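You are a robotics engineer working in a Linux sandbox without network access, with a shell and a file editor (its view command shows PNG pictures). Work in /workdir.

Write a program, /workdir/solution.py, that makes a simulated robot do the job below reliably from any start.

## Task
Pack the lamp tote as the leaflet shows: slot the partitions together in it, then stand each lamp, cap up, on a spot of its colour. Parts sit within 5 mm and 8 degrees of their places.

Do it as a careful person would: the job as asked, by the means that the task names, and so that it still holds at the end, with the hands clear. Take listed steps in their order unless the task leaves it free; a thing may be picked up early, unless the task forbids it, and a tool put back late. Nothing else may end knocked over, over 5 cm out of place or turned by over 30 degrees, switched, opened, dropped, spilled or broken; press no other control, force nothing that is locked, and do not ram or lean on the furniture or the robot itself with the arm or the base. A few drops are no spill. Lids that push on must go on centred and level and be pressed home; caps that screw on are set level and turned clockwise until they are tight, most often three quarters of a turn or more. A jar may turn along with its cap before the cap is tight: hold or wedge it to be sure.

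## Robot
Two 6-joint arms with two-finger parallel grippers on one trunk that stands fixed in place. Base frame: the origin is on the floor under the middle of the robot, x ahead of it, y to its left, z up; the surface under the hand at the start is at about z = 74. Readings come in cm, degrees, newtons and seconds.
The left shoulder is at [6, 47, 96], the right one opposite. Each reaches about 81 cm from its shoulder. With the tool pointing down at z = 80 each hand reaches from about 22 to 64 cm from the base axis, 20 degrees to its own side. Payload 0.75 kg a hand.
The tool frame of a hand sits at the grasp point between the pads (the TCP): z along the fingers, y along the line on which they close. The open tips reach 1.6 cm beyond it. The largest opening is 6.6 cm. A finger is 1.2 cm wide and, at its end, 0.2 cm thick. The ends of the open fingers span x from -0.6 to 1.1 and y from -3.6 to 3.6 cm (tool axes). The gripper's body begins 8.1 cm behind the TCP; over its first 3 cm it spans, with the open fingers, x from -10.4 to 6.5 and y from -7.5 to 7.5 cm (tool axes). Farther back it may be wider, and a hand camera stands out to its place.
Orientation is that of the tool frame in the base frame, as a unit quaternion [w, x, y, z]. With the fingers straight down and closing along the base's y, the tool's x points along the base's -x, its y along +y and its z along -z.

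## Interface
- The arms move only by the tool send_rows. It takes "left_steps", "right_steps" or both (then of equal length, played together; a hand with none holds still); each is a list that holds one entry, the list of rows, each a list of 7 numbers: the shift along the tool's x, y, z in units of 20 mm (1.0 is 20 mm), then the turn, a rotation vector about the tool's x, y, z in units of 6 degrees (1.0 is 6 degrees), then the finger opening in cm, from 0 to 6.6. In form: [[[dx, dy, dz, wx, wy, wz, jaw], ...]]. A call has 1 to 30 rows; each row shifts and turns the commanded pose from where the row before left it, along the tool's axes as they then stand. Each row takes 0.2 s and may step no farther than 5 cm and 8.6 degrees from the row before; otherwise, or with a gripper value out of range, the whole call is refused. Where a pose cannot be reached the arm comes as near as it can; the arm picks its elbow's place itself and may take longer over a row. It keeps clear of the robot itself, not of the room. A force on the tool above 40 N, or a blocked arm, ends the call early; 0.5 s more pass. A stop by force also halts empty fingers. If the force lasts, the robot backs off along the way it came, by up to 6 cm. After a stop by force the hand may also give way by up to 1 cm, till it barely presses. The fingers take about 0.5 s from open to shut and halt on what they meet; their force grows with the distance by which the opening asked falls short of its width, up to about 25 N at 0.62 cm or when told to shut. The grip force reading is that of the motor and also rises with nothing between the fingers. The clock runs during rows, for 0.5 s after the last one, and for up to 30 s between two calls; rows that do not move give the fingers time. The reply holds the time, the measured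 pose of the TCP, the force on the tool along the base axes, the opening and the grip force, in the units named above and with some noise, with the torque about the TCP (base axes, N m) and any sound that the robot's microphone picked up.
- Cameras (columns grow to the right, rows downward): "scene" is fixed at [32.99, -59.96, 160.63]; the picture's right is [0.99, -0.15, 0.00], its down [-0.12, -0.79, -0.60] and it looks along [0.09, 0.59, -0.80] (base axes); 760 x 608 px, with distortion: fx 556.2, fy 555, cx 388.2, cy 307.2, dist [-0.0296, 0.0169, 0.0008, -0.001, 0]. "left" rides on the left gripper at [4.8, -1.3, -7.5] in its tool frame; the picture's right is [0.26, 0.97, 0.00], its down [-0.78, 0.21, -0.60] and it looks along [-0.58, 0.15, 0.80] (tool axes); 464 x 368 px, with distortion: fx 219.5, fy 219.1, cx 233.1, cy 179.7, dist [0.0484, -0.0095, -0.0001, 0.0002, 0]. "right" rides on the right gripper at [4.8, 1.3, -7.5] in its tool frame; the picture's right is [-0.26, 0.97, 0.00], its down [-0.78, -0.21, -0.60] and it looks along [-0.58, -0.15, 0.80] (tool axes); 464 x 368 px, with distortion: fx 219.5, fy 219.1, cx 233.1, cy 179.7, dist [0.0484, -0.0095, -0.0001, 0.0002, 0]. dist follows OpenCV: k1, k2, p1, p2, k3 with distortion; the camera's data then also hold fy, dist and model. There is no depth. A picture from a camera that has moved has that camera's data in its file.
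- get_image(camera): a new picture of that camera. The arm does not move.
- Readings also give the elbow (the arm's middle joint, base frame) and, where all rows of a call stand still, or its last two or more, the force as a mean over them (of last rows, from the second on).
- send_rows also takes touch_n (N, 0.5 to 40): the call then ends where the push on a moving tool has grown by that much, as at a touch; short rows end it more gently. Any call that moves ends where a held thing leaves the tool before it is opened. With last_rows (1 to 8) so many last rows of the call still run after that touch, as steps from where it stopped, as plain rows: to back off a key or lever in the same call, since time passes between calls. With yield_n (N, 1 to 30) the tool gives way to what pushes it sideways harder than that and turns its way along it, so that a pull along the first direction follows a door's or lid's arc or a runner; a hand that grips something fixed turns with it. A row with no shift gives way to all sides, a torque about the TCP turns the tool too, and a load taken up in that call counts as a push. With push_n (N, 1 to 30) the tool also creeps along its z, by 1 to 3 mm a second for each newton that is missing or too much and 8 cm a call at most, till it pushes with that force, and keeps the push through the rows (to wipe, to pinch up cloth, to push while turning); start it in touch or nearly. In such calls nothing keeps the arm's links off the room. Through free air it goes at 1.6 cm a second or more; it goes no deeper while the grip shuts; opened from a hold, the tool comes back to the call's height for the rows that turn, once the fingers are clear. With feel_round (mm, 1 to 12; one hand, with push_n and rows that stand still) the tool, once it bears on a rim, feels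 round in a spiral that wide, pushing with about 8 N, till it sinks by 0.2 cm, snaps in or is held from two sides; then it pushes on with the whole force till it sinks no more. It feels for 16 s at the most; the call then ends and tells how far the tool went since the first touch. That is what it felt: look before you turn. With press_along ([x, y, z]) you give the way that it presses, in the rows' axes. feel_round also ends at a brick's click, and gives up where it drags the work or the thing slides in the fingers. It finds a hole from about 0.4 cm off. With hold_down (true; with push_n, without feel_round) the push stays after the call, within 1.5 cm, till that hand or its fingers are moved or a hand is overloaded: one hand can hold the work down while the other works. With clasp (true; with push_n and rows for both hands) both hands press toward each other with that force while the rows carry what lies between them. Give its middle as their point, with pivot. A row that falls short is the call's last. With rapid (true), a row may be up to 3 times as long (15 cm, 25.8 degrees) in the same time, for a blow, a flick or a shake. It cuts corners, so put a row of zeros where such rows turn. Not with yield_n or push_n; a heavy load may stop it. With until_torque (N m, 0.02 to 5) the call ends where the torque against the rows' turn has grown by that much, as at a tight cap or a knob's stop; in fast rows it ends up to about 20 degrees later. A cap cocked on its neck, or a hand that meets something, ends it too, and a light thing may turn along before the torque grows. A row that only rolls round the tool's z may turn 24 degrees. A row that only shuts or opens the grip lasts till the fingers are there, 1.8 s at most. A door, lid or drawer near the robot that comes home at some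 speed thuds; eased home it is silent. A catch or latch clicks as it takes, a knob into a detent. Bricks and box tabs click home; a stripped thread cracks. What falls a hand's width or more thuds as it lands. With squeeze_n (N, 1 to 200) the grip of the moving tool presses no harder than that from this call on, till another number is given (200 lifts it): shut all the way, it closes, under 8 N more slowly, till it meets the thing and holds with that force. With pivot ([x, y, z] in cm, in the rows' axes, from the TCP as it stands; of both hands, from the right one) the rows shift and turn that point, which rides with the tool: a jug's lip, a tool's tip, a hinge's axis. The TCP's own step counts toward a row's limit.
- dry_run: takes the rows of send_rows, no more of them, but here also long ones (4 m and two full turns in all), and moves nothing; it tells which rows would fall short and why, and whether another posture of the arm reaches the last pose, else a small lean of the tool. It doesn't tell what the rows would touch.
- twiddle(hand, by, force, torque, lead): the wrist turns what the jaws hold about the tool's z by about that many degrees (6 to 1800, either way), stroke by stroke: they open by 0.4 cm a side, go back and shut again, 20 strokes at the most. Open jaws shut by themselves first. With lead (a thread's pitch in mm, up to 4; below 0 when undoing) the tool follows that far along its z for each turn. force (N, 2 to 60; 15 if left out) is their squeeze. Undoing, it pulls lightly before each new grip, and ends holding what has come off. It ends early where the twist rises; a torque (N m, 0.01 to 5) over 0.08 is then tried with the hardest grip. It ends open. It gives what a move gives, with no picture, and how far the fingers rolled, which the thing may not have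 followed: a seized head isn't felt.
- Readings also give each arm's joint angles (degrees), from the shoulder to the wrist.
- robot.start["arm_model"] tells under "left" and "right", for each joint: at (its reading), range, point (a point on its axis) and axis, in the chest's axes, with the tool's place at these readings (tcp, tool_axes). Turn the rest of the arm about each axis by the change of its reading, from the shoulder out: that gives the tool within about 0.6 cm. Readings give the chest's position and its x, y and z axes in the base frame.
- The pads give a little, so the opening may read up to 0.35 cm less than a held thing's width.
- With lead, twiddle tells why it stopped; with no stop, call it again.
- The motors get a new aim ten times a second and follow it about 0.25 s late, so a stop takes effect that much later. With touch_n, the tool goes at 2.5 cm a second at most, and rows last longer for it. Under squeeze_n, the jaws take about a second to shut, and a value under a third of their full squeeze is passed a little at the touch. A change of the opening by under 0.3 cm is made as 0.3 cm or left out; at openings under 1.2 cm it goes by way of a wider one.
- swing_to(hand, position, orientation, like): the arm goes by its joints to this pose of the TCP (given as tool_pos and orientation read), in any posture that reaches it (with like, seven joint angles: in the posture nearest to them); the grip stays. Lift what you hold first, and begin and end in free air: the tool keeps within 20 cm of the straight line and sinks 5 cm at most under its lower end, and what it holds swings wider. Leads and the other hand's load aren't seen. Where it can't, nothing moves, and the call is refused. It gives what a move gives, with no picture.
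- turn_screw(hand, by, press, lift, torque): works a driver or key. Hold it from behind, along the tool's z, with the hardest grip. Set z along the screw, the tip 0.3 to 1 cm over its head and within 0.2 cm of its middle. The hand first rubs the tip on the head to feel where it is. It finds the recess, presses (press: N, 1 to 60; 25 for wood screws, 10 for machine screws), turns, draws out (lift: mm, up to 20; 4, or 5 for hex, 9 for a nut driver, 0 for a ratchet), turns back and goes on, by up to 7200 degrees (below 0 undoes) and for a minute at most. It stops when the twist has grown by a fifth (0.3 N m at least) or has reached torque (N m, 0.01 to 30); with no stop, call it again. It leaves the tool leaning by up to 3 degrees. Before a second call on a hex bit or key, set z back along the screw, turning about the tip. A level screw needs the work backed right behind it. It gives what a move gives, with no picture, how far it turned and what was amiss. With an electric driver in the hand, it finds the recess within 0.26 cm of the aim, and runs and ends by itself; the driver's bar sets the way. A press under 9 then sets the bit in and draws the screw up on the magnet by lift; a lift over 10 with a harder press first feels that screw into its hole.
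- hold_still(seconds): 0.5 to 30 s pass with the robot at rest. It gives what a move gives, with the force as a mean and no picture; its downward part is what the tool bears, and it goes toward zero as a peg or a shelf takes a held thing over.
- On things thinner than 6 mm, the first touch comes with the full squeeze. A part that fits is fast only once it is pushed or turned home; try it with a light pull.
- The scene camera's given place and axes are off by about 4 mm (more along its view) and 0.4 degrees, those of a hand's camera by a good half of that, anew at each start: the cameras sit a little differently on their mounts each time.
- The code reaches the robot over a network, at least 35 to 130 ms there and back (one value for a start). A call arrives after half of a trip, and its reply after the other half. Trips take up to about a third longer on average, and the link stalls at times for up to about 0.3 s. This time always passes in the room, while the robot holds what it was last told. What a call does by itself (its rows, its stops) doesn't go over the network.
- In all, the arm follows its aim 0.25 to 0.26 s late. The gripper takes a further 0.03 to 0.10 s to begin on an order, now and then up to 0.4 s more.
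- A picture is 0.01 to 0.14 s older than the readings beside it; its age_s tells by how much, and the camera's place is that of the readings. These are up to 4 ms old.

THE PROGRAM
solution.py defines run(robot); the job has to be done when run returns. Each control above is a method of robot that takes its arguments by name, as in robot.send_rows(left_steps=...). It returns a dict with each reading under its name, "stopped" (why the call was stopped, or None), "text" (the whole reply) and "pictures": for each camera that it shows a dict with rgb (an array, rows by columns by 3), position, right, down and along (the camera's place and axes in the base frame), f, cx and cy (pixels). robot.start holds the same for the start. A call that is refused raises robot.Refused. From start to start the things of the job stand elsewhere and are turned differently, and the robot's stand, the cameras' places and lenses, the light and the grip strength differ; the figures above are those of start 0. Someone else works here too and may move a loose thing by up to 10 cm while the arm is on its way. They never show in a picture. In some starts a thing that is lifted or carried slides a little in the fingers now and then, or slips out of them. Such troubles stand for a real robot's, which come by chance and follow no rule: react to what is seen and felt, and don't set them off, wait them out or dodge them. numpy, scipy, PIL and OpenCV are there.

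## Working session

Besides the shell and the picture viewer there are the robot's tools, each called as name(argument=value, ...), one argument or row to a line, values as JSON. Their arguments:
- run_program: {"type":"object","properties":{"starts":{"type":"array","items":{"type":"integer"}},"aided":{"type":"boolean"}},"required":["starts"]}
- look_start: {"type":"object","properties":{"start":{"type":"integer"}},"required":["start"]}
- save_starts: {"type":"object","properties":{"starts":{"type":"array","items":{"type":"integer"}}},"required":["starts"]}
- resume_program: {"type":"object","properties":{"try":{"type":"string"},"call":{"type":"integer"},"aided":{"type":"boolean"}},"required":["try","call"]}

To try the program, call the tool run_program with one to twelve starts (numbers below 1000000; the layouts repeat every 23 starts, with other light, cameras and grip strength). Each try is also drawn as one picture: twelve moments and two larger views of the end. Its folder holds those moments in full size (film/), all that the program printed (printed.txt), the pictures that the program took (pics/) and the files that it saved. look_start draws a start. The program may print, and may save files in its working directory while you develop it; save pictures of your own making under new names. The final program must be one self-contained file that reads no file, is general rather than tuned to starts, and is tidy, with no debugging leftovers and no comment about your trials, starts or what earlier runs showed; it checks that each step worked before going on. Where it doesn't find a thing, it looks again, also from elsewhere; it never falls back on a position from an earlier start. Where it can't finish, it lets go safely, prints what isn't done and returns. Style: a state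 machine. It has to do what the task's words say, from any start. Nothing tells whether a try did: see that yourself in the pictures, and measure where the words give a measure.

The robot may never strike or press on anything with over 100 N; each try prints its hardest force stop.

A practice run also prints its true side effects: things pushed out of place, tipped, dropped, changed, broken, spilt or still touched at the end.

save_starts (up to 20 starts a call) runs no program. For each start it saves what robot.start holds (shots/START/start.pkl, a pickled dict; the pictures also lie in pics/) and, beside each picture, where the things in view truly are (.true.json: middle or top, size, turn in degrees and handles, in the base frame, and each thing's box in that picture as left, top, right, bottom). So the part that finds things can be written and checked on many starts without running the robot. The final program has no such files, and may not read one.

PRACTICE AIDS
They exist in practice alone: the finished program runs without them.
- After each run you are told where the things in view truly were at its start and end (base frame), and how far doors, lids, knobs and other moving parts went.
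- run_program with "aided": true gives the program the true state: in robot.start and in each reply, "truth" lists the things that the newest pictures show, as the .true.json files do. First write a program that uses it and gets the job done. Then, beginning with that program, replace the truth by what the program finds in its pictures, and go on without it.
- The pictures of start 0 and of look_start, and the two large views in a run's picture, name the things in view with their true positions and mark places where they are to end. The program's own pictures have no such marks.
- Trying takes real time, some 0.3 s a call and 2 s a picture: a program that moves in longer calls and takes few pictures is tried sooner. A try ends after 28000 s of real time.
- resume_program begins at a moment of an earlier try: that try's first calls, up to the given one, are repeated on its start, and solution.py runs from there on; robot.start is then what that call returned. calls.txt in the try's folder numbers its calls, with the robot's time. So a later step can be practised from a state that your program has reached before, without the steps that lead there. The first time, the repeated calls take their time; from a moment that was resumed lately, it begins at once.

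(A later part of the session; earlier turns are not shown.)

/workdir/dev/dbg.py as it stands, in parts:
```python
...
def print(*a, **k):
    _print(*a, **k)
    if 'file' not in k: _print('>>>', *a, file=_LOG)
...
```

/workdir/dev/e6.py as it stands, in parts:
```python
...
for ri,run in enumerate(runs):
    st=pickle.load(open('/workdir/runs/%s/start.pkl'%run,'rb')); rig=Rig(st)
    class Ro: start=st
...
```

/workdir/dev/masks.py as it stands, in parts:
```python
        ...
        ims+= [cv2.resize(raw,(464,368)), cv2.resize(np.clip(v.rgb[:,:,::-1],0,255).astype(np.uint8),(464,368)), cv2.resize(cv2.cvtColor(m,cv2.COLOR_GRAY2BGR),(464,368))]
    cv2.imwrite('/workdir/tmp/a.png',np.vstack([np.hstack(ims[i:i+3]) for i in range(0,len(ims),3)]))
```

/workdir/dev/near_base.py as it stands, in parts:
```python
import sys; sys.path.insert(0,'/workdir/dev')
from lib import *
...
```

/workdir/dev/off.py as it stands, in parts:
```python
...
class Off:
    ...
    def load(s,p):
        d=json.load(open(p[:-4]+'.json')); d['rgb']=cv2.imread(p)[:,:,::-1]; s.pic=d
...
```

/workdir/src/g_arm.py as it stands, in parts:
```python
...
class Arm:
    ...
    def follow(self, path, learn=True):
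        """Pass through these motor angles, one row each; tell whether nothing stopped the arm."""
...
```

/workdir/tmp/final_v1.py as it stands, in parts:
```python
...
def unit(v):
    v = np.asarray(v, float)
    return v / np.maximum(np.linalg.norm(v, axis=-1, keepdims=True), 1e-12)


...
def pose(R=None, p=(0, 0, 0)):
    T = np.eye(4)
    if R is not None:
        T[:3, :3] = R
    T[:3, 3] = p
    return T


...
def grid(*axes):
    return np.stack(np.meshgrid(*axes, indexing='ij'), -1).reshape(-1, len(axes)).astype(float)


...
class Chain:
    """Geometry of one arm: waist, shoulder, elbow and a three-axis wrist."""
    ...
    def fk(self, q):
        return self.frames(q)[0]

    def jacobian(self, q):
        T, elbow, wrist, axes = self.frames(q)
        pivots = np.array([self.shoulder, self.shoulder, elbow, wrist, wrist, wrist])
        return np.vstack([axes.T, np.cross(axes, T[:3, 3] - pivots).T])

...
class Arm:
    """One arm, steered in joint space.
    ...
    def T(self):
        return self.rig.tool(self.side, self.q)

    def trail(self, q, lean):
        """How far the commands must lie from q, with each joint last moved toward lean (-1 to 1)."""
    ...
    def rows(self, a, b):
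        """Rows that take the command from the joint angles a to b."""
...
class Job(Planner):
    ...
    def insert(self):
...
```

```bash
cd /workdir && cat > tmp/f1.py <<'E'
import pickle, sys, numpy as np
np.set_printoptions(precision=2, suppress=True, linewidth=200)
f=open('runs/%s/follow.pkl'%sys.argv[1],'rb'); a,b=float(sys.argv[2]),float(sys.argv[3])
D=np.pi/180
while True:
    try: side,(q0,o0,lean,trim,t0),path,order,q1,learn,load,t1=pickle.load(f)
    except EOFError: break
    if a<=t1<=b:
        print('%.0f'%t1, side, len(path), 'goal',path[-1]/D,'miss',(path[-1]-q1)/D,'order-q',None if order is None else (order-q1)/D)
E
python tmp/f1.py 028_start2009 890 1000; cat src/b_kin.py; grep -n "settle .* -> \(0\.[3-9]\|1\.\)" runs/02[68]*/log.txt
```

```text
901 right 59 goal [  23.68   38.59   76.95   44.82   86.51 -122.58] miss [-0.2   0.59 -1.33  2.43  0.4  -2.47] order-q [-0.15 -0.96  0.53  0.43 -0.44 -0.61]
910 left 31 goal [  45.6    47.07   57.17   34.57   47.7  -147.76] miss [-0.06 -0.07  0.43  0.08 -0.43  0.04] order-q [ 0.03 -0.66 -0.03  0.53 -0.61 -0.34]
913 right 5 goal [  23.68   42.15   77.95   44.39   83.28 -125.63] miss [-0.17  0.66 -1.29  1.73  0.47 -2.66] order-q [-0.11 -0.89  0.58  0.48 -0.36 -0.8 ]
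915 right 1 goal [  23.68   42.15   77.95   44.39   83.28 -125.63] miss [-0.17  0.64 -1.27  1.73  0.48 -2.66] order-q [-0.11 -0.91  0.61  0.47 -0.12 -0.8 ]
917 right 1 goal [  23.68   42.15   77.95   44.39   83.28 -125.63] miss [-0.17  0.63 -1.26  1.67  0.49 -2.66] order-q [-0.12 -0.92  0.61  0.42 -0.11 -0.8 ]
919 right 1 goal [  23.68   42.15   77.95   44.39   83.28 -125.63] miss [-0.18  0.6  -1.23  1.65  0.49 -2.59] order-q [-0.13 -0.95  0.64  0.39 -0.11 -0.73]
921 right 1 goal [  23.68   42.15   77.95   44.39   83.28 -125.63] miss [-0.16  0.58 -1.25  1.6   0.34 -2.35] order-q [-0.11 -0.97  0.63  0.34 -0.26 -0.49]
923 right 1 goal [  23.68   42.15   77.95   44.39   83.28 -125.63] miss [-0.14  0.55 -1.27  1.53  0.35 -2.36] order-q [-0.08 -1.    0.61  0.27 -0.25 -0.5 ]
925 right 1 goal [  23.68   42.15   77.95   44.39   83.28 -125.63] miss [-0.12  0.54 -1.27  1.49  0.36 -2.35] order-q [-0.07 -1.01  0.61  0.23 -0.25 -0.49]
928 right 4 goal [  23.67   44.42   78.62   44.61   81.29 -127.8 ] miss [ 0.01  2.47 -0.77  0.41 -0.45 -3.8 ] order-q [ 0.06  0.92  1.11 -0.85 -1.27 -1.94]
930 right 4 goal [  23.67   44.86   78.64   44.65   80.97 -128.14] miss [ 0.36  2.64 -0.79  0.18 -0.37 -3.77] order-q [ 0.46  1.08  1.09 -1.08 -1.19 -1.92]
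933 left 2 goal [  45.71   47.21   56.57   34.5    48.28 -147.8 ] miss [ 0.    0.17 -0.22  0.31  0.19  0.07] order-q [-0.01 -2.79 -0.45  0.52 -0.1  -0.12]
937 right 6 goal [  23.43   36.78   79.2    43.32   85.12 -118.06] miss [-0.19  0.93 -2.59  2.32  1.14 -2.38] order-q [ 0.06 -2.43 -0.73  0.31  0.52  0.04]
940 right 4 goal [  23.7    38.64   76.66   44.19   86.56 -122.12] miss [-0.1   1.06 -2.36  1.75  0.84 -1.85] order-q [ 0.14 -0.48 -0.5   0.51  0.22  0.01]
942 left 3 goal [  45.6    47.03   57.24   34.59   47.67 -147.8 ] miss [-0.02  0.23  0.21 -0.23  0.02  0.1 ] order-q [-0.1  -2.64  0.16  0.4  -0.32 -0.05]
945 right 5 goal [  25.77   36.05   84.24   38.45   75.73 -122.48] miss [-0.16  1.08 -2.35  2.21  0.91 -1.65] order-q [ 0.09 -2.24 -0.16  0.17  0.05  0.21]
947 right 1 goal [  25.77   36.05   84.24   38.45   75.73 -122.48] miss [-0.08  1.06 -2.35  1.69  0.84 -1.61] order-q [-0.03 -0.46 -0.48  0.41  0.21  0.25]
949 right 1 goal [  25.77   36.05   84.24   38.45   75.73 -122.48] miss [-0.09  1.05 -2.34  1.7   0.85 -1.67] order-q [-0.03 -0.47 -0.47  0.42  0.22  0.19]
951 right 1 goal [  25.77   36.05   84.24   38.45   75.73 -122.48] miss [-0.06  1.01 -2.3   1.68  0.83 -1.72] order-q [-0.01 -0.51 -0.43  0.39  0.19  0.14]
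953 right 1 goal [  25.77   36.05   84.24   38.45   75.73 -122.48] miss [-0.07  0.99 -2.29  1.69  0.83 -1.77] order-q [-0.01 -0.53 -0.42  0.41  0.2   0.09]
955 right 1 goal [  25.77   36.05   84.24   38.45   75.73 -122.48] miss [-0.03  0.95 -2.28  1.59  0.81 -1.69] order-q [ 0.02 -0.57 -0.41  0.31  0.18  0.16]
957 right 1 goal [  25.8    36.05   84.24   38.45   75.73 -122.48] miss [ 0.    0.94 -2.29  1.55  0.82 -1.68] order-q [ 0.05 -0.58 -0.41  0.26  0.18  0.17]
960 right 4 goal [  25.75   38.24   85.23   38.96   73.34 -124.65] miss [ 0.19  3.15 -2.06  0.53 -0.19 -3.08] order-q [ 0.25  1.63 -0.18 -0.76 -1.05 -1.22]
962 right 4 goal [  25.75   38.68   85.32   39.05   72.96 -125.01] miss [ 0.36  3.34 -1.86  0.45 -0.27 -2.63] order-q [ 0.6   1.81  0.02 -0.84 -1.12 -0.77]
965 left 2 goal [  45.52   46.09   57.43   35.01   47.57 -147.96] miss [-0.01 -0.09 -0.28 -0.21  0.26  0.3 ] order-q [-0.03 -2.82 -0.54  0.08  0.08  0.2 ]
969 right 6 goal [  25.46   29.95   86.48   37.04   77.63 -116.31] miss [-0.16  0.85 -2.54  2.12  1.05 -2.35] order-q [ 0.08 -2.38 -0.68  0.08  0.4   0.08]
972 right 5 goal [  25.78   32.68   82.41   37.82   79.67 -119.03] miss [-0.16  0.99 -2.38  1.56  0.82 -1.72] order-q [ 0.09 -0.52 -0.53  0.29  0.17  0.13]
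975 left 3 goal [  46.38   47.17   56.99   34.53   47.75 -147.69] miss [-0.04  0.04 -0.22  0.2   0.15 -0.09] order-q [ 0.01 -0.47 -0.64  0.37  0.12 -0.03]
978 right 5 goal [  26.15   35.06   77.79   33.17   87.94 -127.29] miss [-0.26  1.05 -2.31  2.27  0.79 -1.9 ] order-q [-0.02 -0.47 -0.45  0.22  0.17 -0.04]
981 left 4 goal [  47.73   49.     53.5    33.65   49.06 -146.31] miss [ 0.18  0.12 -0.38 -0.18  0.14  0.25] order-q [ 0.21 -0.38 -0.92  0.1   0.19  0.26]
984 right 5 goal [  26.51   37.66   80.15   32.47   82.92 -129.89] miss [-0.25  1.01 -1.95  1.57  0.83 -1.83] order-q [-0.06 -0.52 -0.08  0.27 -0.02  0.03]
986 right 1 goal [  26.51   37.66   80.15   32.47   82.92 -129.89] miss [-0.23  0.65 -1.83  1.31  0.46 -1.72] order-q [-0.17 -0.44 -0.4   0.45  0.16 -0.3 ]
988 right 1 goal [  26.51   37.66   80.15   32.47   82.92 -129.89] miss [-0.08  0.63 -1.79  0.77  0.43 -1.15] order-q [-0.15 -0.1  -0.8   0.35  0.39 -0.18]
990 right 1 goal [  26.51   37.66   80.15   32.47   82.92 -129.89] miss [-0.06  0.08 -1.14  0.45  0.1  -0.5 ] order-q [-0.18 -0.3  -0.59  0.46  0.29  0.04]
992 right 1 goal [  26.51   37.66   80.15   32.47   82.82 -129.39] miss [ 0.   -0.15 -0.51  0.12 -0.06 -0.19] order-q [-0.15 -0.49 -0.4   0.38  0.18  0.07]
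994 right 1 goal [  26.51   37.66   80.15   32.47   82.88 -129.89] miss [ 0.03 -0.   -0.18 -0.06 -0.15 -0.02] order-q [-0.12 -2.55 -0.35  0.26  0.06  0.13]
996 right 1 goal [  26.48   37.66   80.15   32.53   82.92 -129.86] miss [ 0.02  0.17 -0.13 -0.01  0.32 -0.11] order-q [-0.11 -2.37 -0.4   0.28  0.23  0.03]
999 right 4 goal [  26.5    39.74   81.26   32.68   80.32 -131.73] miss [-0.06  0.16 -0.78  0.06  0.1  -0.14] order-q [ 0.06 -0.2  -0.19  0.35  0.19 -0.06]
# ---------------------------------------------------------------- kinematics

JOINTS = [0, 1, 3, 4, 5, 6]
LINK_TO_TOOL = np.array([[0.0, 0, 1], [0, 1, 0], [-1, 0, 0]])


def turn_x(a):
    c, s = np.cos(a), np.sin(a)
    return np.array([[1, 0, 0], [0, c, -s], [0, s, c]])


def turn_y(a):
    c, s = np.cos(a), np.sin(a)
    return np.array([[c, 0, s], [0, 1, 0], [-s, 0, c]])


def turn_z(a):
    c, s = np.cos(a), np.sin(a)
    return np.array([[c, -s, 0], [s, c, 0], [0, 0, 1]])


class Chain:
    """Geometry of one arm: waist, shoulder, elbow and a three-axis wrist."""

    def __init__(self, start, side):
        model = start['arm_model'][side]
        points = np.array(model['point'])
        at = np.array(model['at'])[JOINTS] * DEG
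        self.mirror = np.sign(model['axis'][0][2])
        self.shoulder = points[1] + np.round(start['chest position'])
        upper = points[3] - points[1]
        self.upper = np.linalg.norm(upper)
        self.fore = np.linalg.norm(points[5] - points[3])
        self.hand = np.linalg.norm(model['tcp'] - points[5])
        self.crank = np.arctan2(upper @ heading(self.mirror * at[0]), upper[2]) - at[1]
        self.low, self.high = np.array(model['range'])[JOINTS].T * DEG

    def frames(self, q):
        """Tool pose, elbow, wrist and the six joint axes."""
        base = turn_z(self.mirror * q[0])
        lean = q[1] + self.crank
        elbow = self.shoulder + self.upper * base @ [np.sin(lean), 0, np.cos(lean)]
        fore = base @ turn_y(q[1] + q[2] - np.pi / 2)
        wrist = elbow + self.fore * fore[:, 0]
        link = fore @ turn_x(self.mirror * q[3]) @ turn_y(q[4])
        R = link @ turn_x(self.mirror * q[5]) @ LINK_TO_TOOL
        axes = np.array([self.mirror * UP, base[:, 1], base[:, 1], self.mirror * fore[:, 0],
                         link[:, 1], self.mirror * link[:, 0]])
        return pose(R, wrist + self.hand * link[:, 0]), elbow, wrist, axes

    def fk(self, q):
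        return self.frames(q)[0]

    def jacobian(self, q):
        T, elbow, wrist, axes = self.frames(q)
        pivots = np.array([self.shoulder, self.shoulder, elbow, wrist, wrist, wrist])
        return np.vstack([axes.T, np.cross(axes, T[:3, 3] - pivots).T])

    def ik(self, T):
        """Joint angles with the elbow up and the wrist bent down, or None beyond reach."""
        w = T[:3, 3] - self.hand * T[:3, 2] - self.shoulder
        d = np.linalg.norm(w)
        c = (d * d - self.upper ** 2 - self.fore ** 2) / (2 * self.upper * self.fore)
        if abs(c) >= 1:
            return None
        bend, waist = np.arccos(c), np.arctan2(w[1], w[0])
        lean = np.arctan2(np.hypot(w[0], w[1]), w[2]) - np.arctan2(
            self.fore * np.sin(bend), self.upper + self.fore * c)
        q1, q2 = lean - self.crank, bend + self.crank
        M = (turn_z(waist) @ turn_y(q1 + q2 - np.pi / 2)).T @ T[:3, :3] @ LINK_TO_TOOL.T
        return np.array([self.mirror * waist, q1, q2, self.mirror * np.arctan2(M[1, 0], -M[2, 0]),
                         np.arccos(np.clip(M[0, 0], -1, 1)),
                         self.mirror * np.arctan2(M[0, 1], M[0, 2])])

    def read(self, reply, side):
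        """Joint angles, sharpened by the finer reading of the tool's place."""
        q = np.array(reply[side + '_joint angles'])[JOINTS] * DEG
        w, x, y, z = reply[side + '_orientation']
        T = pose(Rotation.from_quat([x, y, z, w]).as_matrix(), reply[side + '_tool_pos'])
        weight = 1 / np.r_[[0.04 * DEG] * 3, [0.01] * 3]
        A = np.vstack([self.jacobian(q) * weight[:, None], np.eye(6) / (0.04 * DEG)])
        b = np.r_[twist_between(self.fk(q), T) * weight, np.zeros(6)]
        return q + np.linalg.lstsq(A, b, rcond=None)[0]


runs/026_start2002/log.txt:54:   settle 0.41 -> 0.34 in 6
runs/026_start2004/log.txt:79:   settle 0.32 -> 0.39 in 6
runs/026_start2007/log.txt:457:   settle 0.24 -> 0.33 in 6
runs/026_start2008/log.txt:36:   settle 0.30 -> 0.30 in 0
runs/028_start2009/log.txt:390:   settle 1.11 -> 1.08 in 6
runs/028_start2009/log.txt:399:   settle 1.58 -> 1.44 in 6
runs/028_start2015/log.txt:83:   settle 0.81 -> 0.58 in 6
runs/028_start2019/log.txt:433:   settle 0.21 -> 0.78 in 6
```

```bash
cd /workdir && cat > tmp/f2.py <<'E'
import pickle, sys, numpy as np
np.set_printoptions(precision=2, suppress=True, linewidth=220)
f=open('runs/%s/follow.pkl'%sys.argv[1],'rb'); a,b=float(sys.argv[2]),float(sys.argv[3])
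D=np.pi/180
while True:
    try: side,(q0,o0,lean,trim,t0),path,order,q1,learn,load,t1=pickle.load(f)
    except EOFError: break
    if a<=t1<=b and side==sys.argv[4]:
        print('%.0f'%t1, len(path), int(load),'goal',(path[-1]/D).round(),'miss',(path[-1]-q1)/D,'trim',trim.mean(0)/D)
E
python tmp/f2.py 028_start2009 790 905 right
cat > tmp/f3.py <<'E'
import pickle, sys, glob, numpy as np
np.set_printoptions(precision=2, suppress=True, linewidth=220)
D=np.pi/180
for p in sorted(glob.glob('runs/02[68]*/follow.pkl')):
    f=open(p,'rb'); M={'left':[], 'right':[]}; big=[]
    while True:
        try: side,(q0,o0,lean,trim,t0),path,order,q1,learn,load,t1=pickle.load(f)
        except EOFError: break
        M[side].append(abs(trim).max(0)/D)
        if learn and order is not None and abs(path[-1]-q1).max()>2*D: big.append((side[0],round(t1)))
    print(p[5:18], np.max(M['left'],0), np.max(M['right'],0), big[:8])
E
python tmp/f3.py
```

```text
790 5 1 goal [47. 38. 70. -3. 70.  2.] miss [ 0.   -0.12  0.49 -0.11 -0.12 -0.36] trim [-0.04 -0.42  0.79  0.27 -0.4   0.29]
792 1 1 goal [47. 38. 70. -3. 70.  3.] miss [-0.07 -0.11  0.51 -0.01 -0.2  -0.33] trim [-0.04 -0.48  1.02  0.22 -0.46  0.13]
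794 1 1 goal [47. 38. 70. -3. 70.  3.] miss [ 0.13 -0.05  0.38  0.08 -0.09 -0.09] trim [-0.07 -0.54  1.27  0.22 -0.56 -0.03]
796 1 1 goal [47. 38. 70. -3. 70.  3.] miss [-0.08  0.04 -0.01  0.01  0.09  0.07] trim [-0.01 -0.56  1.45  0.25 -0.6  -0.08]
799 4 1 goal [47. 39. 72. -3. 67.  2.] miss [ 0.14 -0.22 -0.31 -0.33  0.17  0.38] trim [-0.05 -0.54  1.44  0.25 -0.55 -0.04]
801 5 1 goal [47. 42. 74. -3. 63.  2.] miss [-0.04  0.18 -0.19  0.03 -0.23 -0.15] trim [-0.05 -0.54  1.44  0.25 -0.55 -0.04]
806 5 0 goal [47. 39. 72. -3. 68.  3.] miss [-0.06 -0.04 -0.44 -0.22  0.18 -0.02] trim [-0.05 -0.54  1.44  0.25 -0.55 -0.04]
811 13 0 goal [ 59.   9. 121.  -3.  48.  -4.] miss [ 0.17  0.09 -0.31  0.08  0.12  0.52] trim [-0.08 -0.56  1.23  0.25 -0.47 -0.04]
814 3 0 goal [ 59.  11. 122.  -3.  46.  -4.] miss [ 0.25  0.09 -0.12 -0.44  0.29 -0.17] trim [ 0.01 -0.52  1.08  0.29 -0.41  0.2 ]
817 4 0 goal [ 59.  15. 124.  -3.  40.  -4.] miss [ 0.18  0.11 -0.25 -0.39 -0.16  0.65] trim [ 0.01 -0.47  1.03  0.29 -0.27  0.12]
822 11 1 goal [ 58.   3. 118.  -3.  58.  -4.] miss [-0.03 -0.21 -0.49  0.15  0.33 -0.34] trim [ 0.09 -0.42  0.91  0.1  -0.35  0.43]
827 13 1 goal [52. 28. 80. -2. 71.  7.] miss [-0.01 -0.04  0.11 -0.11 -0.35 -0.4 ] trim [ 0.08 -0.52  0.68  0.17 -0.19  0.27]
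833 5 1 goal [52. 30. 84. -2. 64.  7.] miss [ 0.02 -0.08  0.43 -0.23 -0.27  0.07] trim [ 0.07 -0.54  0.73  0.12 -0.36  0.08]
835 1 1 goal [52. 30. 84. -2. 64.  7.] miss [0.15 0.12 0.06 0.06 0.11 0.11] trim [ 0.08 -0.58  0.94  0.02 -0.48  0.11]
837 1 1 goal [52. 30. 84. -2. 64.  7.] miss [-0.13 -0.07  0.01 -0.   -0.15  0.31] trim [ 0.15 -0.52  0.97  0.04 -0.43  0.17]
839 1 1 goal [52. 30. 84. -2. 64.  7.] miss [ 0.23  0.04 -0.03 -0.08  0.04  0.12] trim [ 0.09 -0.56  0.97  0.04 -0.5   0.32]
841 1 1 goal [52. 30. 84. -2. 64.  7.] miss [-0.18  0.05  0.    0.03  0.09  0.15] trim [ 0.2  -0.54  0.96  0.   -0.48  0.37]
843 1 1 goal [52. 30. 84. -2. 64.  6.] miss [ 0.13 -0.25  0.04 -0.04 -0.34  0.04] trim [ 0.11 -0.52  0.96  0.02 -0.44  0.44]
845 1 1 goal [52. 30. 84. -2. 64.  6.] miss [-0.15  0.13 -0.03  0.25  0.23 -0.17] trim [ 0.18 -0.64  0.98 -0.   -0.6   0.46]
848 5 1 goal [52. 32. 85. -2. 61.  7.] miss [-0.16  0.04  0.15 -0.23 -0.1  -0.43] trim [ 0.11 -0.57  0.96  0.12 -0.49  0.38]
851 6 1 goal [52. 35. 87. -2. 56.  7.] miss [ 0.01 -0.07  0.18 -0.15 -0.17  0.24] trim [ 0.11 -0.57  0.96  0.12 -0.49  0.38]
855 5 0 goal [52. 32. 85. -2. 62.  7.] miss [ 0.06  0.04 -0.22 -0.14  0.27 -0.  ] trim [ 0.11 -0.57  0.96  0.12 -0.49  0.38]
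868 17 0 goal [ 70.  61.  44. -37.  31.  45.] miss [-0.04 -0.25  1.05 -1.18 -0.34  0.93] trim [ 0.11 -0.55  0.86  0.05 -0.36  0.38]
871 3 0 goal [ 70.  61.  46. -39.  29.  47.] miss [ 0.13 -0.35  0.82 -0.81  0.18  0.71] trim [ 0.11 -0.67  1.24 -0.33 -0.52  0.76]
874 1 0 goal [ 70.  62.  45. -39.  30.  46.] miss [ 0.06 -0.31  0.38 -0.12 -0.26  0.18] trim [ 0.17 -0.84  1.62 -0.71 -0.44  1.09]
876 1 0 goal [ 70.  62.  45. -39.  30.  46.] miss [ 0.02  0.11  0.07 -0.58 -0.07  0.63] trim [ 0.2  -0.98  1.8  -0.77 -0.56  1.18]
878 4 0 goal [ 70.  65.  45. -42.  28.  50.] miss [-0.11 -0.02  0.67 -1.13 -0.53  1.19] trim [ 0.21 -0.93  1.83 -1.04 -0.59  1.48]
880 1 0 goal [ 70.  65.  45. -42.  28.  49.] miss [-0.02 -0.04  0.2  -0.25  0.14 -0.02] trim [ 0.16 -0.94  2.15 -1.42 -0.84  1.86]
886 11 1 goal [ 70.  57.  42. -33.  36.  38.] miss [ 0.08 -0.04  0.21 -0.74 -0.2   0.61] trim [ 0.15 -0.96  2.24 -1.54 -0.78  1.85]
901 59 1 goal [  24.   39.   77.   45.   87. -123.] miss [-0.2   0.59 -1.33  2.43  0.4  -2.47] trim [ 0.15 -0.98  2.34 -1.9  -0.87  2.14]
026_start2001 [0.38 0.92 1.24 0.48 0.89 0.59] [0.23 0.46 0.71 0.41 0.46 0.41] []
026_start2002 [0.3  0.91 1.31 0.44 1.   0.54] [0.37 0.48 1.06 0.41 0.57 0.74] [('r', 598)]
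026_start2003 [0.34 0.54 0.73 0.38 0.54 0.54] [0.32 0.94 1.25 0.47 0.72 0.48] []
026_start2004 [0.23 0.66 0.87 0.33 0.71 0.61] [0.24 0.82 1.32 0.41 0.72 0.49] [('l', 624)]
026_start2005 [0.25 0.55 0.82 0.35 0.77 0.68] [0.23 0.87 1.32 0.28 0.71 0.48] []
026_start2006 [0.26 0.49 0.93 0.63 0.48 0.56] [0.39 0.68 0.8  0.54 0.59 0.67] []
026_start2007 [0.45 0.7  1.37 0.34 0.83 0.77] [0.33 0.66 0.88 0.39 0.94 0.64] [('l', 1130)]
026_start2008 [0.19 0.65 0.93 0.57 0.51 0.55] [0.27 0.54 1.31 0.5  0.99 0.57] []
026_start2009 [0.14 0.36 0.5  0.29 0.29 0.44] [0.21 0.64 1.02 0.33 0.51 0.48] []
026_start2010 [0.16 0.55 0.75 0.39 0.54 0.66] [0.16 0.93 1.56 0.46 0.86 0.54] []
026_start2011 [0.22 0.94 1.7  0.33 1.02 0.64] [0.25 0.78 1.16 0.37 0.86 0.58] []
026_start2012 [0.31 0.42 0.77 0.29 0.79 0.48] [0.28 0.59 0.8  0.55 0.65 0.62] []
028_start2009 [0.14 0.46 1.15 0.43 0.79 0.6 ] [0.6  1.24 2.6  2.2  1.22 2.3 ] [('r', 901), ('r', 913), ('r', 915), ('r', 917), ('r', 919), ('r', 921), ('r', 923), ('r', 925)]
028_start2013 [0.26 1.31 1.35 0.39 0.93 0.39] [0.29 0.54 0.82 0.32 0.56 0.5 ] []
028_start2014 [0.21 1.04 1.7  0.27 0.98 0.57] [0.23 0.65 0.82 0.34 0.55 0.66] []
028_start2015 [0.27 1.08 2.32 0.71 1.47 0.71] [0.27 0.5  1.12 0.86 0.82 0.97] [('l', 1045)]
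028_start2016 [0.54 0.89 1.79 0.5  0.8  0.97] [0.34 0.54 0.97 0.44 0.68 0.5 ] [('l', 820)]
028_start2017 [0.47 0.67 0.93 0.42 0.71 0.7 ] [0.41 0.68 0.78 0.42 1.02 0.66] [('r', 914)]
028_start2018 [0.43 0.55 1.   0.28 0.82 0.46] [0.39 0.81 0.9  0.27 0.62 0.42] []
028_start2019 [0.32 1.13 2.22 0.76 0.79 1.08] [0.44 0.6  1.11 0.62 0.98 0.67] [('l', 986), ('l', 1038)]
028_start2020 [0.12 0.69 1.22 0.46 0.9  0.59] [0.18 0.45 0.82 0.6  0.74 0.68] []
028_start2021 [0.17 1.09 1.73 0.48 0.74 0.65] [0.25 0.68 1.05 0.52 0.65 0.75] []
028_start2022 [0.28 0.91 1.56 0.41 0.78 0.57] [0.22 0.86 1.71 0.37 1.   0.62] []
028_start2023 [0.19 0.71 1.53 0.35 0.94 0.42] [0.46 0.67 0.86 0.49 0.62 0.67] []
```

```bash
cd /workdir && cat > tmp/f4.py <<'E'
import pickle, sys, glob, numpy as np
sys.path.insert(0,'/workdir/dev')
import importlib.util
spec=importlib.util.spec_from_file_location('S','/workdir/tmp/final_v1.py'); S=importlib.util.module_from_spec(spec); spec.loader.exec_module(S)
import matplotlib; matplotlib.use('Agg'); import matplotlib.pyplot as plt
D=np.pi/180
fig,ax=plt.subplots(4,4,figsize=(16,11))
for k,p in enumerate(['028_start2009','028_start2015','028_start2019','028_start2014','028_start2021','028_start2022','026_start2011','026_start2010']):
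    start=pickle.load(open('runs/%s/start.pkl'%p,'rb'))
    f=open('runs/%s/follow.pkl'%p,'rb'); R={'left':[], 'right':[]}
    ch={s:S.Chain(start,s) for s in R}
    while True:
        try: side,(q0,o0,lean,trim,t0),path,order,q1,learn,load,t1=pickle.load(f)
        except EOFError: break
        if order is None or not learn: continue
        need=trim.mean(0)+path[-1]-q1
        J=ch[side].jacobian(q1); T=ch[side].fk(q1)
        w=J@need
        r=S.unit((T[:3,3]-ch[side].shoulder)*[1,1,0])
        R[side].append([t1,w[3:]@r,w[3:]@np.cross([0,0,1],r),w[5]])
    for j,s in enumerate(R):
        a=np.array(R[s]); x=ax.flat[2*k+j]
        x.plot(a[:,0],a[:,1:],'.',ms=3); x.set_title(p+' '+s); x.set_ylim(-1.2,1.2); x.grid()
plt.tight_layout(); plt.savefig('tmp/a.png',dpi=80)
E
python tmp/f4.py
```

```text
Traceback (most recent call last):
  File "/workdir/tmp/f4.py", line 5, in <module>
    import matplotlib; matplotlib.use('Agg'); import matplotlib.pyplot as plt
    ^^^^^^^^^^^^^^^^^
ModuleNotFoundError: No module named 'matplotlib'
```

```bash
cd /workdir && cat > tmp/f4.py <<'E'
import pickle, sys, glob, numpy as np
import importlib.util
spec=importlib.util.spec_from_file_location('S','/workdir/tmp/final_v1.py'); S=importlib.util.module_from_spec(spec); spec.loader.exec_module(S)
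np.set_printoptions(precision=2, suppress=True, linewidth=220)
D=np.pi/180
for k,p in enumerate(sys.argv[1:]):
    start=pickle.load(open('runs/%s/start.pkl'%p,'rb'))
    f=open('runs/%s/follow.pkl'%p,'rb'); R={'left':[], 'right':[]}
    ch={s:S.Chain(start,s) for s in R}
    while True:
        try: side,(q0,o0,lean,trim,t0),path,order,q1,learn,load,t1=pickle.load(f)
        except EOFError: break
        if order is None or not learn: continue
        need=trim.mean(0)+path[-1]-q1
        J=ch[side].jacobian(q1); T=ch[side].fk(q1)
        w=J@need
        r=S.unit((T[:3,3]-ch[side].shoulder)*[1,1,0])
        R[side].append([t1,w[3:]@r,w[3:]@np.cross([0,0,1],r),w[5]])
    for j,s in enumerate(R):
        a=np.array(R[s])
        bins=[a[(a[:,0]>=t)&(a[:,0]<t+150)] for t in range(0,1200,150)]
        print(p,s[0],'rad',np.array([np.median(b[:,1]) if len(b) else np.nan for b in bins]),'z',np.array([np.median(b[:,3]) if len(b) else np.nan for b in bins]))
E
python tmp/f4.py 028_start2009 028_start2015 028_start2019 028_start2014 028_start2021 028_start2022 026_start2011 026_start2010 028_start2013 028_start2016
```

```text
028_start2009 l rad [-0.07 -0.17 -0.08 -0.14 -0.11  0.01 -0.03 -0.08] z [-0.06 -0.04 -0.12 -0.16 -0.16 -0.14 -0.11  0.03]
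028_start2009 r rad [-0.02 -0.11 -0.16 -0.2  -0.3  -0.33 -0.06  0.07] z [-0.04 -0.04 -0.13 -0.16 -0.19 -0.07 -0.09 -0.02]
028_start2015 l rad [ 0.02 -0.11 -0.13 -0.16 -0.03  0.01  0.08  0.17] z [ 0.03 -0.    0.12  0.03  0.07  0.05  0.11  0.08]
028_start2015 r rad [-0.    0.05  0.01  0.08 -0.02 -0.03 -0.06 -0.07] z [ 0.03  0.04 -0.12 -0.11 -0.07 -0.06 -0.08 -0.09]
028_start2019 l rad [ 0.    0.   -0.08 -0.1  -0.08 -0.04 -0.19 -0.23] z [-0.01 -0.01  0.    0.    0.01  0.01 -0.02  0.03]
028_start2019 r rad [-0.01 -0.01 -0.02  0.05  0.02 -0.04  0.   -0.06] z [-0.01  0.01  0.    0.19  0.12 -0.05 -0.    0.02]
028_start2014 l rad [ 0.02  0.03 -0.01 -0.01 -0.08 -0.08  0.12  0.07] z [ 0.01 -0.03 -0.05 -0.01 -0.12 -0.05 -0.14 -0.08]
028_start2014 r rad [ 0.07  0.06  0.05  0.04  0.06 -0.06 -0.1  -0.11] z [-0.   -0.04 -0.16 -0.08 -0.1  -0.04 -0.09 -0.11]
028_start2021 l rad [-0.06 -0.07 -0.03 -0.1  -0.15 -0.24 -0.22 -0.16] z [-0.    0.07  0.05  0.03  0.05 -0.07  0.06 -0.09]
028_start2021 r rad [-0.07 -0.   -0.01  0.01  0.02  0.06  0.08  0.1 ] z [-0.04 -0.08 -0.1  -0.08 -0.07 -0.01  0.06 -0.06]
028_start2022 l rad [ 0.03 -0.   -0.03  0.12  0.2   0.17  0.15 -0.01] z [ 0.04  0.03 -0.01  0.02 -0.06 -0.03 -0.   -0.07]
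028_start2022 r rad [-0.01 -0.03  0.01 -0.05 -0.1  -0.06 -0.02 -0.12] z [ 0.08  0.01 -0.1  -0.15 -0.17 -0.14 -0.1  -0.08]
026_start2011 l rad [-0.07 -0.11 -0.06 -0.07 -0.15 -0.1  -0.26 -0.31] z [-0.03 -0.07  0.05  0.01 -0.11 -0.02 -0.08 -0.1 ]
026_start2011 r rad [ 0.05  0.07  0.07  0.18  0.13  0.02 -0.01  0.02] z [-0.05 -0.04 -0.05 -0.12 -0.08 -0.09 -0.16 -0.16]
026_start2010 l rad [-0.04 -0.03 -0.04 -0.03 -0.   -0.02 -0.08 -0.02] z [ 0.   -0.06 -0.12 -0.08 -0.02  0.1   0.08  0.04]
026_start2010 r rad [-0.01 -0.07 -0.09 -0.12 -0.03 -0.04 -0.   -0.01] z [-0.01 -0.02  0.02  0.06 -0.06  0.05  0.04  0.01]
028_start2013 l rad [-0.04 -0.01 -0.05 -0.03 -0.09 -0.2  -0.14 -0.3 ] z [0.04 0.14 0.09 0.12 0.22 0.25 0.36 0.51]
028_start2013 r rad [-0.01 -0.06 -0.09  0.05  0.04  0.08  0.04 -0.07] z [ 0.   -0.07 -0.06  0.03  0.03  0.01 -0.02 -0.05]
028_start2016 l rad [-0.02 -0.07 -0.07 -0.12 -0.17 -0.07 -0.06 -0.2 ] z [ 0.07  0.04 -0.05 -0.02  0.04  0.08  0.03 -0.06]
028_start2016 r rad [ 0.01 -0.05 -0.05 -0.08 -0.05 -0.07 -0.03 -0.07] z [-0.01  0.01  0.01  0.02  0.07  0.11  0.08 -0.  ]
```

```bash
cd /workdir && cat > tmp/f5.py <<'E'
import pickle, sys, glob, numpy as np
import importlib.util
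spec=importlib.util.spec_from_file_location('S','/workdir/tmp/final_v1.py'); S=importlib.util.module_from_spec(spec); spec.loader.exec_module(S)
from scipy.spatial.transform import Rotation as Rot
np.set_printoptions(precision=2, suppress=True, linewidth=220)
D=np.pi/180
X={n:[] for n in (2,3,4)}; Y=[]
for k,p in enumerate(sys.argv[1:]):
    start=pickle.load(open('runs/%s/start.pkl'%p,'rb'))
    f=open('runs/%s/follow.pkl'%p,'rb')
    arms={}
    for s in S.SIDES:
        a=S.Arm.__new__(S.Arm); a.chain=S.Chain(start,s); a.jaw=0; arms[s]=a; a.C=None; a.last=None
    while True:
        try: side,(q0,o0,lean,trim,t0),path,order,q1,learn,load,t1=pickle.load(f)
        except EOFError: break
        a=arms[side]; a.trim=trim
        if o0 is None: o0=q0+a.trail(q0,np.zeros(6)); lean=np.zeros(6); a.last=None
        if a.last is None or abs(a.last-o0).max()>1e-9: a.C={n:a.chain.fk(o0) for n in X}
        o,last=o0,q0
        for q in path:
            lean=np.clip(lean+(q-last)/(0.02*D),-1,1); new=q+a.trail(q,lean)
            for r in a.rows(o,new):
                for n in X:
                    rr=np.round(r,n); a.C[n]=a.C[n]@S.pose(Rot.from_rotvec(rr[3:6]*6*D).as_matrix(),rr[:3]*2)
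            o,last=new,q
        a.last=order
        if order is None or not learn: continue
        need=a.chain.jacobian(q1)@(trim.mean(0)+path[-1]-q1)
        Y.append(need[3:])
        for n in X: X[n].append((a.chain.fk(order)-a.C[n])[:3,3])
Y=np.array(Y)
for n in X:
    x=np.array(X[n]); print(n, x.std(0)*10, Y.std(0)*10, [np.corrcoef(x[:,i],Y[:,i])[0,1].round(2) for i in range(3)])
E
python tmp/f5.py 028_start2009 028_start2015 028_start2019 028_start2014 028_start2021 028_start2022 026_start2011 026_start2010 028_start2013 028_start2016
```

```text
2 [2.84 2.2  3.28] [1.11 1.16 1.65] [np.float64(-0.14), np.float64(-0.12), np.float64(-0.14)]
3 [0.29 0.23 0.3 ] [1.11 1.16 1.65] [np.float64(0.16), np.float64(-0.02), np.float64(0.05)]
4 [0.17 0.17 0.17] [1.11 1.16 1.65] [np.float64(0.18), np.float64(0.01), np.float64(-0.05)]
```

```bash
cd /workdir && sed -n 76,100p runs/028_start2015/log.txt | cut -c1-200; sed -n 420,452p runs/028_start2019/log.txt | cut -c1-200; python tmp/f2.py 028_start2019 975 1045 left; grep -n -B14 "Trouble" runs/028_start2020/log.txt | cut -c1-200
```

```text
   settle 0.07 -> 0.07 in 0
   grip right (0, 200) width 0.21 force 33.1
CARRY t=257 call=107 cpu=11
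INSERT t=257 call=107 cpu=11 right x -2.4 z 3.5 tilt 20 flip 0 lean 0 cost 0.62
   v39 left tote True 352/359 [-0.01  0.05 -0.06  0.01 -0.    0.  ] jumps 0 est-true [-0.12  0.24  0.  ] dyaw 0.5 tilt 0.0/0
   v40 right tote True 251/264 [ 0.06  0.02  0.05  0.01 -0.01 -0.01] jumps 0 est-true [-0.12  0.24  0.  ] dyaw 0.5 tilt 0.0/0
   v[39, 40] load True 101/114 slid [ 0.38  0.26  0.24  0.11  0.04 -0.12] w 0.21 est-true [-0.22  0.21  0.04] dyaw 1.1 tilt 0.4/1
   settle 0.81 -> 0.58 in 6
   lower True off [-0.11  0.01  0.01  0.    0.    0.23] F [-3.0, -7.1, 1.7]
   v41 left tote True 250/267 [0.01 0.03 0.16 0.04 0.   0.  ] jumps 0 est-true [-0.09  0.24  0.  ] dyaw 0.7 tilt 0.0/0
   v42 right tote True 131/131 [ 0.04 -0.01 -0.07 -0.05  0.01  0.02] jumps 0 est-true [-0.11  0.24  0.  ] dyaw 0.6 tilt 0.0/0
   v[41, 42] load True 108/113 slid [-0.13 -0.9  -0.14 -0.04 -0.01  0.05] w 0.21 est-true [-0.1   0.3   0.02] dyaw 0.7 tilt 1.0/0
   lower True off [-0.13  0.21  0.01 -0.07  0.   -0.26] F [-5.8, -12.0, 0.4]
   lower True off [ 0.29 -0.05 -0.05  0.03  0.06  0.13] F [1.7, 6.4, 4.5]
   v43 left tote True 280/302 [-0.02  0.05 -0.2   0.02  0.03  0.01] jumps 0 est-true [-0.08  0.26  0.  ] dyaw 0.5 tilt 0.0/0
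   v44 right tote True 69/77 [-0.01 -0.05  0.08  0.03 -0.05  0.01] jumps 0 est-true [-0.08  0.25  0.  ] dyaw 0.5 tilt 0.0/0
   v[43, 44] load True 70/74 slid [ 0.01  0.1   0.11  0.03  0.   -0.05] w 0.21 est-true [-0.17  0.22  0.12] dyaw 0.5 tilt 0.3/1
   grip right (1.8000000000000003,) width 1.82 force 0.0
   v45 left tote True 326/357 [ 0.01  0.05 -0.06 -0.03  0.03  0.01] jumps 0 est-true [-0.1   0.28  0.  ] dyaw 0.4 tilt 0.0/0
   v46 right tote True 168/172 [-0.01  0.02  0.11  0.    0.   -0.01] jumps 0 est-true [-0.1   0.28  0.  ] dyaw 0.5 tilt 0.0/0
   packed sh 0.04/0.5 lo 0.11/0.3
CHOOSE t=304 call=130 cpu=12
FETCH t=304 call=130 cpu=15 short partition [ 48.07 -27.56  74.82] right x -3.6 z 3.5 tilt 30 flip 1 lean 0 cost 0.16 goal [-8.55  0.  ]
   v47 right tote None 0/0
   v47 confirms ['wide h'] missing []
   v159 left tote False 15/108
   v159 confirms ['white ', 'leafle'] missing []
   v160 left tote True 58/73 [-0.02 -0.01 -0.12  0.06 -0.   -0.01] jumps 0 est-true [0.2  0.22 0.  ] dyaw -0.4 tilt 0.0/0
   v160 confirms ['white ', 'leafle'] missing []
   settle 0.19 -> 0.19 in 0
   settle 0.11 -> 0.11 in 0
   grip left (0, 24) width 2.66 force 20.8
   v[161] load True 44/45 slid [ 0.65  1.24 -0.56  0.03 -0.06 -0.06] w 2.52 est-true [0.25 0.28 0.11] dyaw 0.0 tilt 1.6/0
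CARRY t=971 call=431 cpu=51
INSERT t=971 call=431 cpu=51 left x 0.1 z 6.2 tilt 41 flip 0 lean 0 cost 2.84
   v162 right tote True 71/92 [-0.   -0.02  0.01 -0.    0.03  0.  ] jumps 0 est-true [0.2  0.23 0.  ] dyaw -0.4 tilt 0.0/0
   v163 left tote None 23/23
   v[162, 163] load True 77/91 slid [ 0.    2.38 -0.   -0.09 -0.    0.3 ] w 2.52 est-true [ 0.21  0.09 -0.04] dyaw 0.0 tilt 2.5/1
   settle 0.21 -> 0.78 in 6
   lower True off [-0.34  0.37  0.06 -0.22 -0.21 -0.53] F [0.4, 1.4, 1.5]
   lower True off [ 0.28 -0.19  0.13  0.04  0.11  0.14] F [-4.4, 6.5, 4.6]
   v164 right tote True 70/101 [ 0.01 -0.01 -0.01 -0.05  0.03 -0.  ] jumps 0 est-true [0.16 0.25 0.  ] dyaw -0.5 tilt 0.0/0
   v165 left tote None 23/29
   v[164, 165] load False 21/26 slid [ 0.  0.  0. -0. -0. -0.] w 2.52 est-true [ 0.23  0.14 -0.06] dyaw 0.0 tilt 0.4/4
   grip left (3.8000000000000003,) width 3.81 force 0.2
   v166 right tote True 75/109 [ 0.   -0.   -0.06 -0.02  0.   -0.  ] jumps 0 est-true [0.15 0.25 0.  ] dyaw -0.5 tilt 0.0/0
   v167 left tote True 63/63 [-0.01  0.    0.13 -0.   -0.    0.  ] jumps 0 est-true [0.15 0.25 0.  ] dyaw -0.4 tilt 0.0/0
   packed ye 0.11/0.2 gr 0.20/0.1 wh 0.26/0.0 sh 0.25/0.8 sh 0.15/0.5 sh 0.13/2.8 sh 0.12/0.8 re 0.12/0.2 gr 0.20/0.1 bl 0.12/0.0 re 0.16/0.1 ye 0.15/0.1 lo 0.14/0.8 bl 0.12/0.0
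CHOOSE t=1027 call=454 cpu=54
FETCH t=1027 call=454 cpu=55 white lamp [23.81 13.91 74.  ] right x 0.0 z 6.2 tilt 20 flip 0 lean 0 cost 0.21 goal [11.4   2.85]
   v168 right tote None 20/20
   v168 confirms ['white '] missing []
   v169 right tote None 13/13
   v169 confirms ['white '] missing []
   settle 0.21 -> 0.13 in 1
   settle 0.14 -> 0.14 in 0
   grip right (0, 24) width 2.44 force 20.8
   v[170] load True 53/54 slid [ 0.17 -0.17 -0.06 -0.03 -0.03 -0.14] w 2.44 est-true [ 0.17 -0.01  0.16] dyaw 0.0 tilt 0.9/1
986 32 1 goal [ 57.  59.  32.  32.  60. -52.] miss [ 0.03 -1.32  2.24  0.58 -1.   -0.7 ] trim [-0.07 -0.04  0.06  0.    0.16 -0.28]
1004 5 1 goal [ 56.  60.  40.  38.  53. -59.] miss [-0.07 -0.88  1.67  0.73 -0.69 -0.56] trim [-0.07 -0.04  0.06  0.    0.16 -0.28]
1006 1 1 goal [ 56.  60.  40.  38.  53. -58.] miss [ 0.05 -0.51  1.18  0.26 -0.15 -0.31] trim [-0.1  -0.42  0.44  0.35 -0.17 -0.55]
1008 1 1 goal [ 56.  60.  40.  38.  53. -59.] miss [-0.01 -0.19  0.77  0.05 -0.06 -0.07] trim [-0.08 -0.66  0.82  0.48 -0.24 -0.7 ]
1010 1 1 goal [ 56.  60.  40.  38.  53. -59.] miss [-0.02 -0.11  0.55  0.09  0.02 -0.04] trim [-0.09 -0.75  1.19  0.5  -0.27 -0.73]
1012 1 1 goal [ 56.  60.  40.  38.  53. -59.] miss [-0.07  0.06  0.26  0.12 -0.21 -0.08] trim [-0.09 -0.8   1.45  0.55 -0.27 -0.75]
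1014 1 1 goal [ 56.  60.  40.  38.  53. -59.] miss [ 0.05 -0.5  -0.22 -0.02  0.16 -0.05] trim [-0.12 -0.78  1.57  0.6  -0.37 -0.79]
1016 1 1 goal [ 56.  60.  40.  38.  53. -59.] miss [ 0.01  0.26  0.78 -0.03 -0.69 -0.01] trim [-0.09 -1.01  1.47  0.59 -0.29 -0.81]
1019 6 1 goal [ 56.  61.  42.  39.  51. -62.] miss [-0.01 -0.26 -0.34  0.01  0.12 -0.01] trim [-0.09 -0.89  1.84  0.58 -0.62 -0.81]
1022 5 1 goal [ 56.  64.  42.  41.  48. -65.] miss [ 0.   -0.12  0.43  0.1   0.11 -0.11] trim [-0.09 -0.89  1.84  0.58 -0.62 -0.81]
1027 5 0 goal [ 56.  61.  41.  39.  51. -61.] miss [-0.01 -0.03  0.47  0.31 -0.16 -0.44] trim [-0.09 -0.89  1.84  0.58 -0.62 -0.81]
1038 31 0 goal [ -6. -14. 113.   0.  81.  -3.] miss [-0.45  0.99 -2.08 -0.56  0.97  0.29] trim [-0.09 -0.91  2.06  0.73 -0.7  -1.02]
356-   v140 right tote True 119/135 [-0.02 -0.02  0.03 -0.   -0.02 -0.01] jumps 0 est-true [0.08 0.16 0.  ] dyaw 0.1 tilt 0.0/0
357-   v140 confirms ['blue l'] missing []
358-   settle 0.22 -> 0.13 in 2
359-   settle 0.24 -> 0.24 in 0
360-   grip right (0, 24) width 2.43 force 22.1
361-   v[141] load True 62/62 slid [ 0.31 -0.22 -0.07 -0.01 -0.05 -0.  ] w 2.43 est-true [-0.01  0.07  0.02] dyaw 0.0 tilt 0.5/0
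362-CARRY t=856 call=399 cpu=39
363-INSERT t=856 call=399 cpu=39 right x 0.1 z 6.3 tilt 10 flip 0 lean 0 cost 0.15
364-   v142 left tote True 66/78 [-0.   -0.    0.06 -0.01  0.02 -0.  ] jumps 0 est-true [0.07 0.16 0.  ] dyaw 0.1 tilt 0.0/0
365-   v143 right tote True 82/83 [ 0.01 -0.03  0.14 -0.04 -0.03 -0.  ] jumps 0 est-true [0.06 0.14 0.  ] dyaw 0.2 tilt 0.0/0
366-   v[142, 143] load True 100/116 slid [-0.11 -0.97  0.01 -0.05 -0.01  0.05] w 2.43 est-true [0.1  0.14 0.01] dyaw 0.0 tilt 0.9/1
367-   settle 0.27 -> 0.10 in 2
368-   lower True off [-0.15 -0.2  -0.01 -0.05 -0.03  0.14] F [4.3, 4.6, 3.3]
369-   lower False off [-0.2  -1.29  0.13  0.43 -0.1   0.58] F [-13.8, -12.7, 7.1]
370:>>> Trouble in insert: the blue lamp does not go in
```

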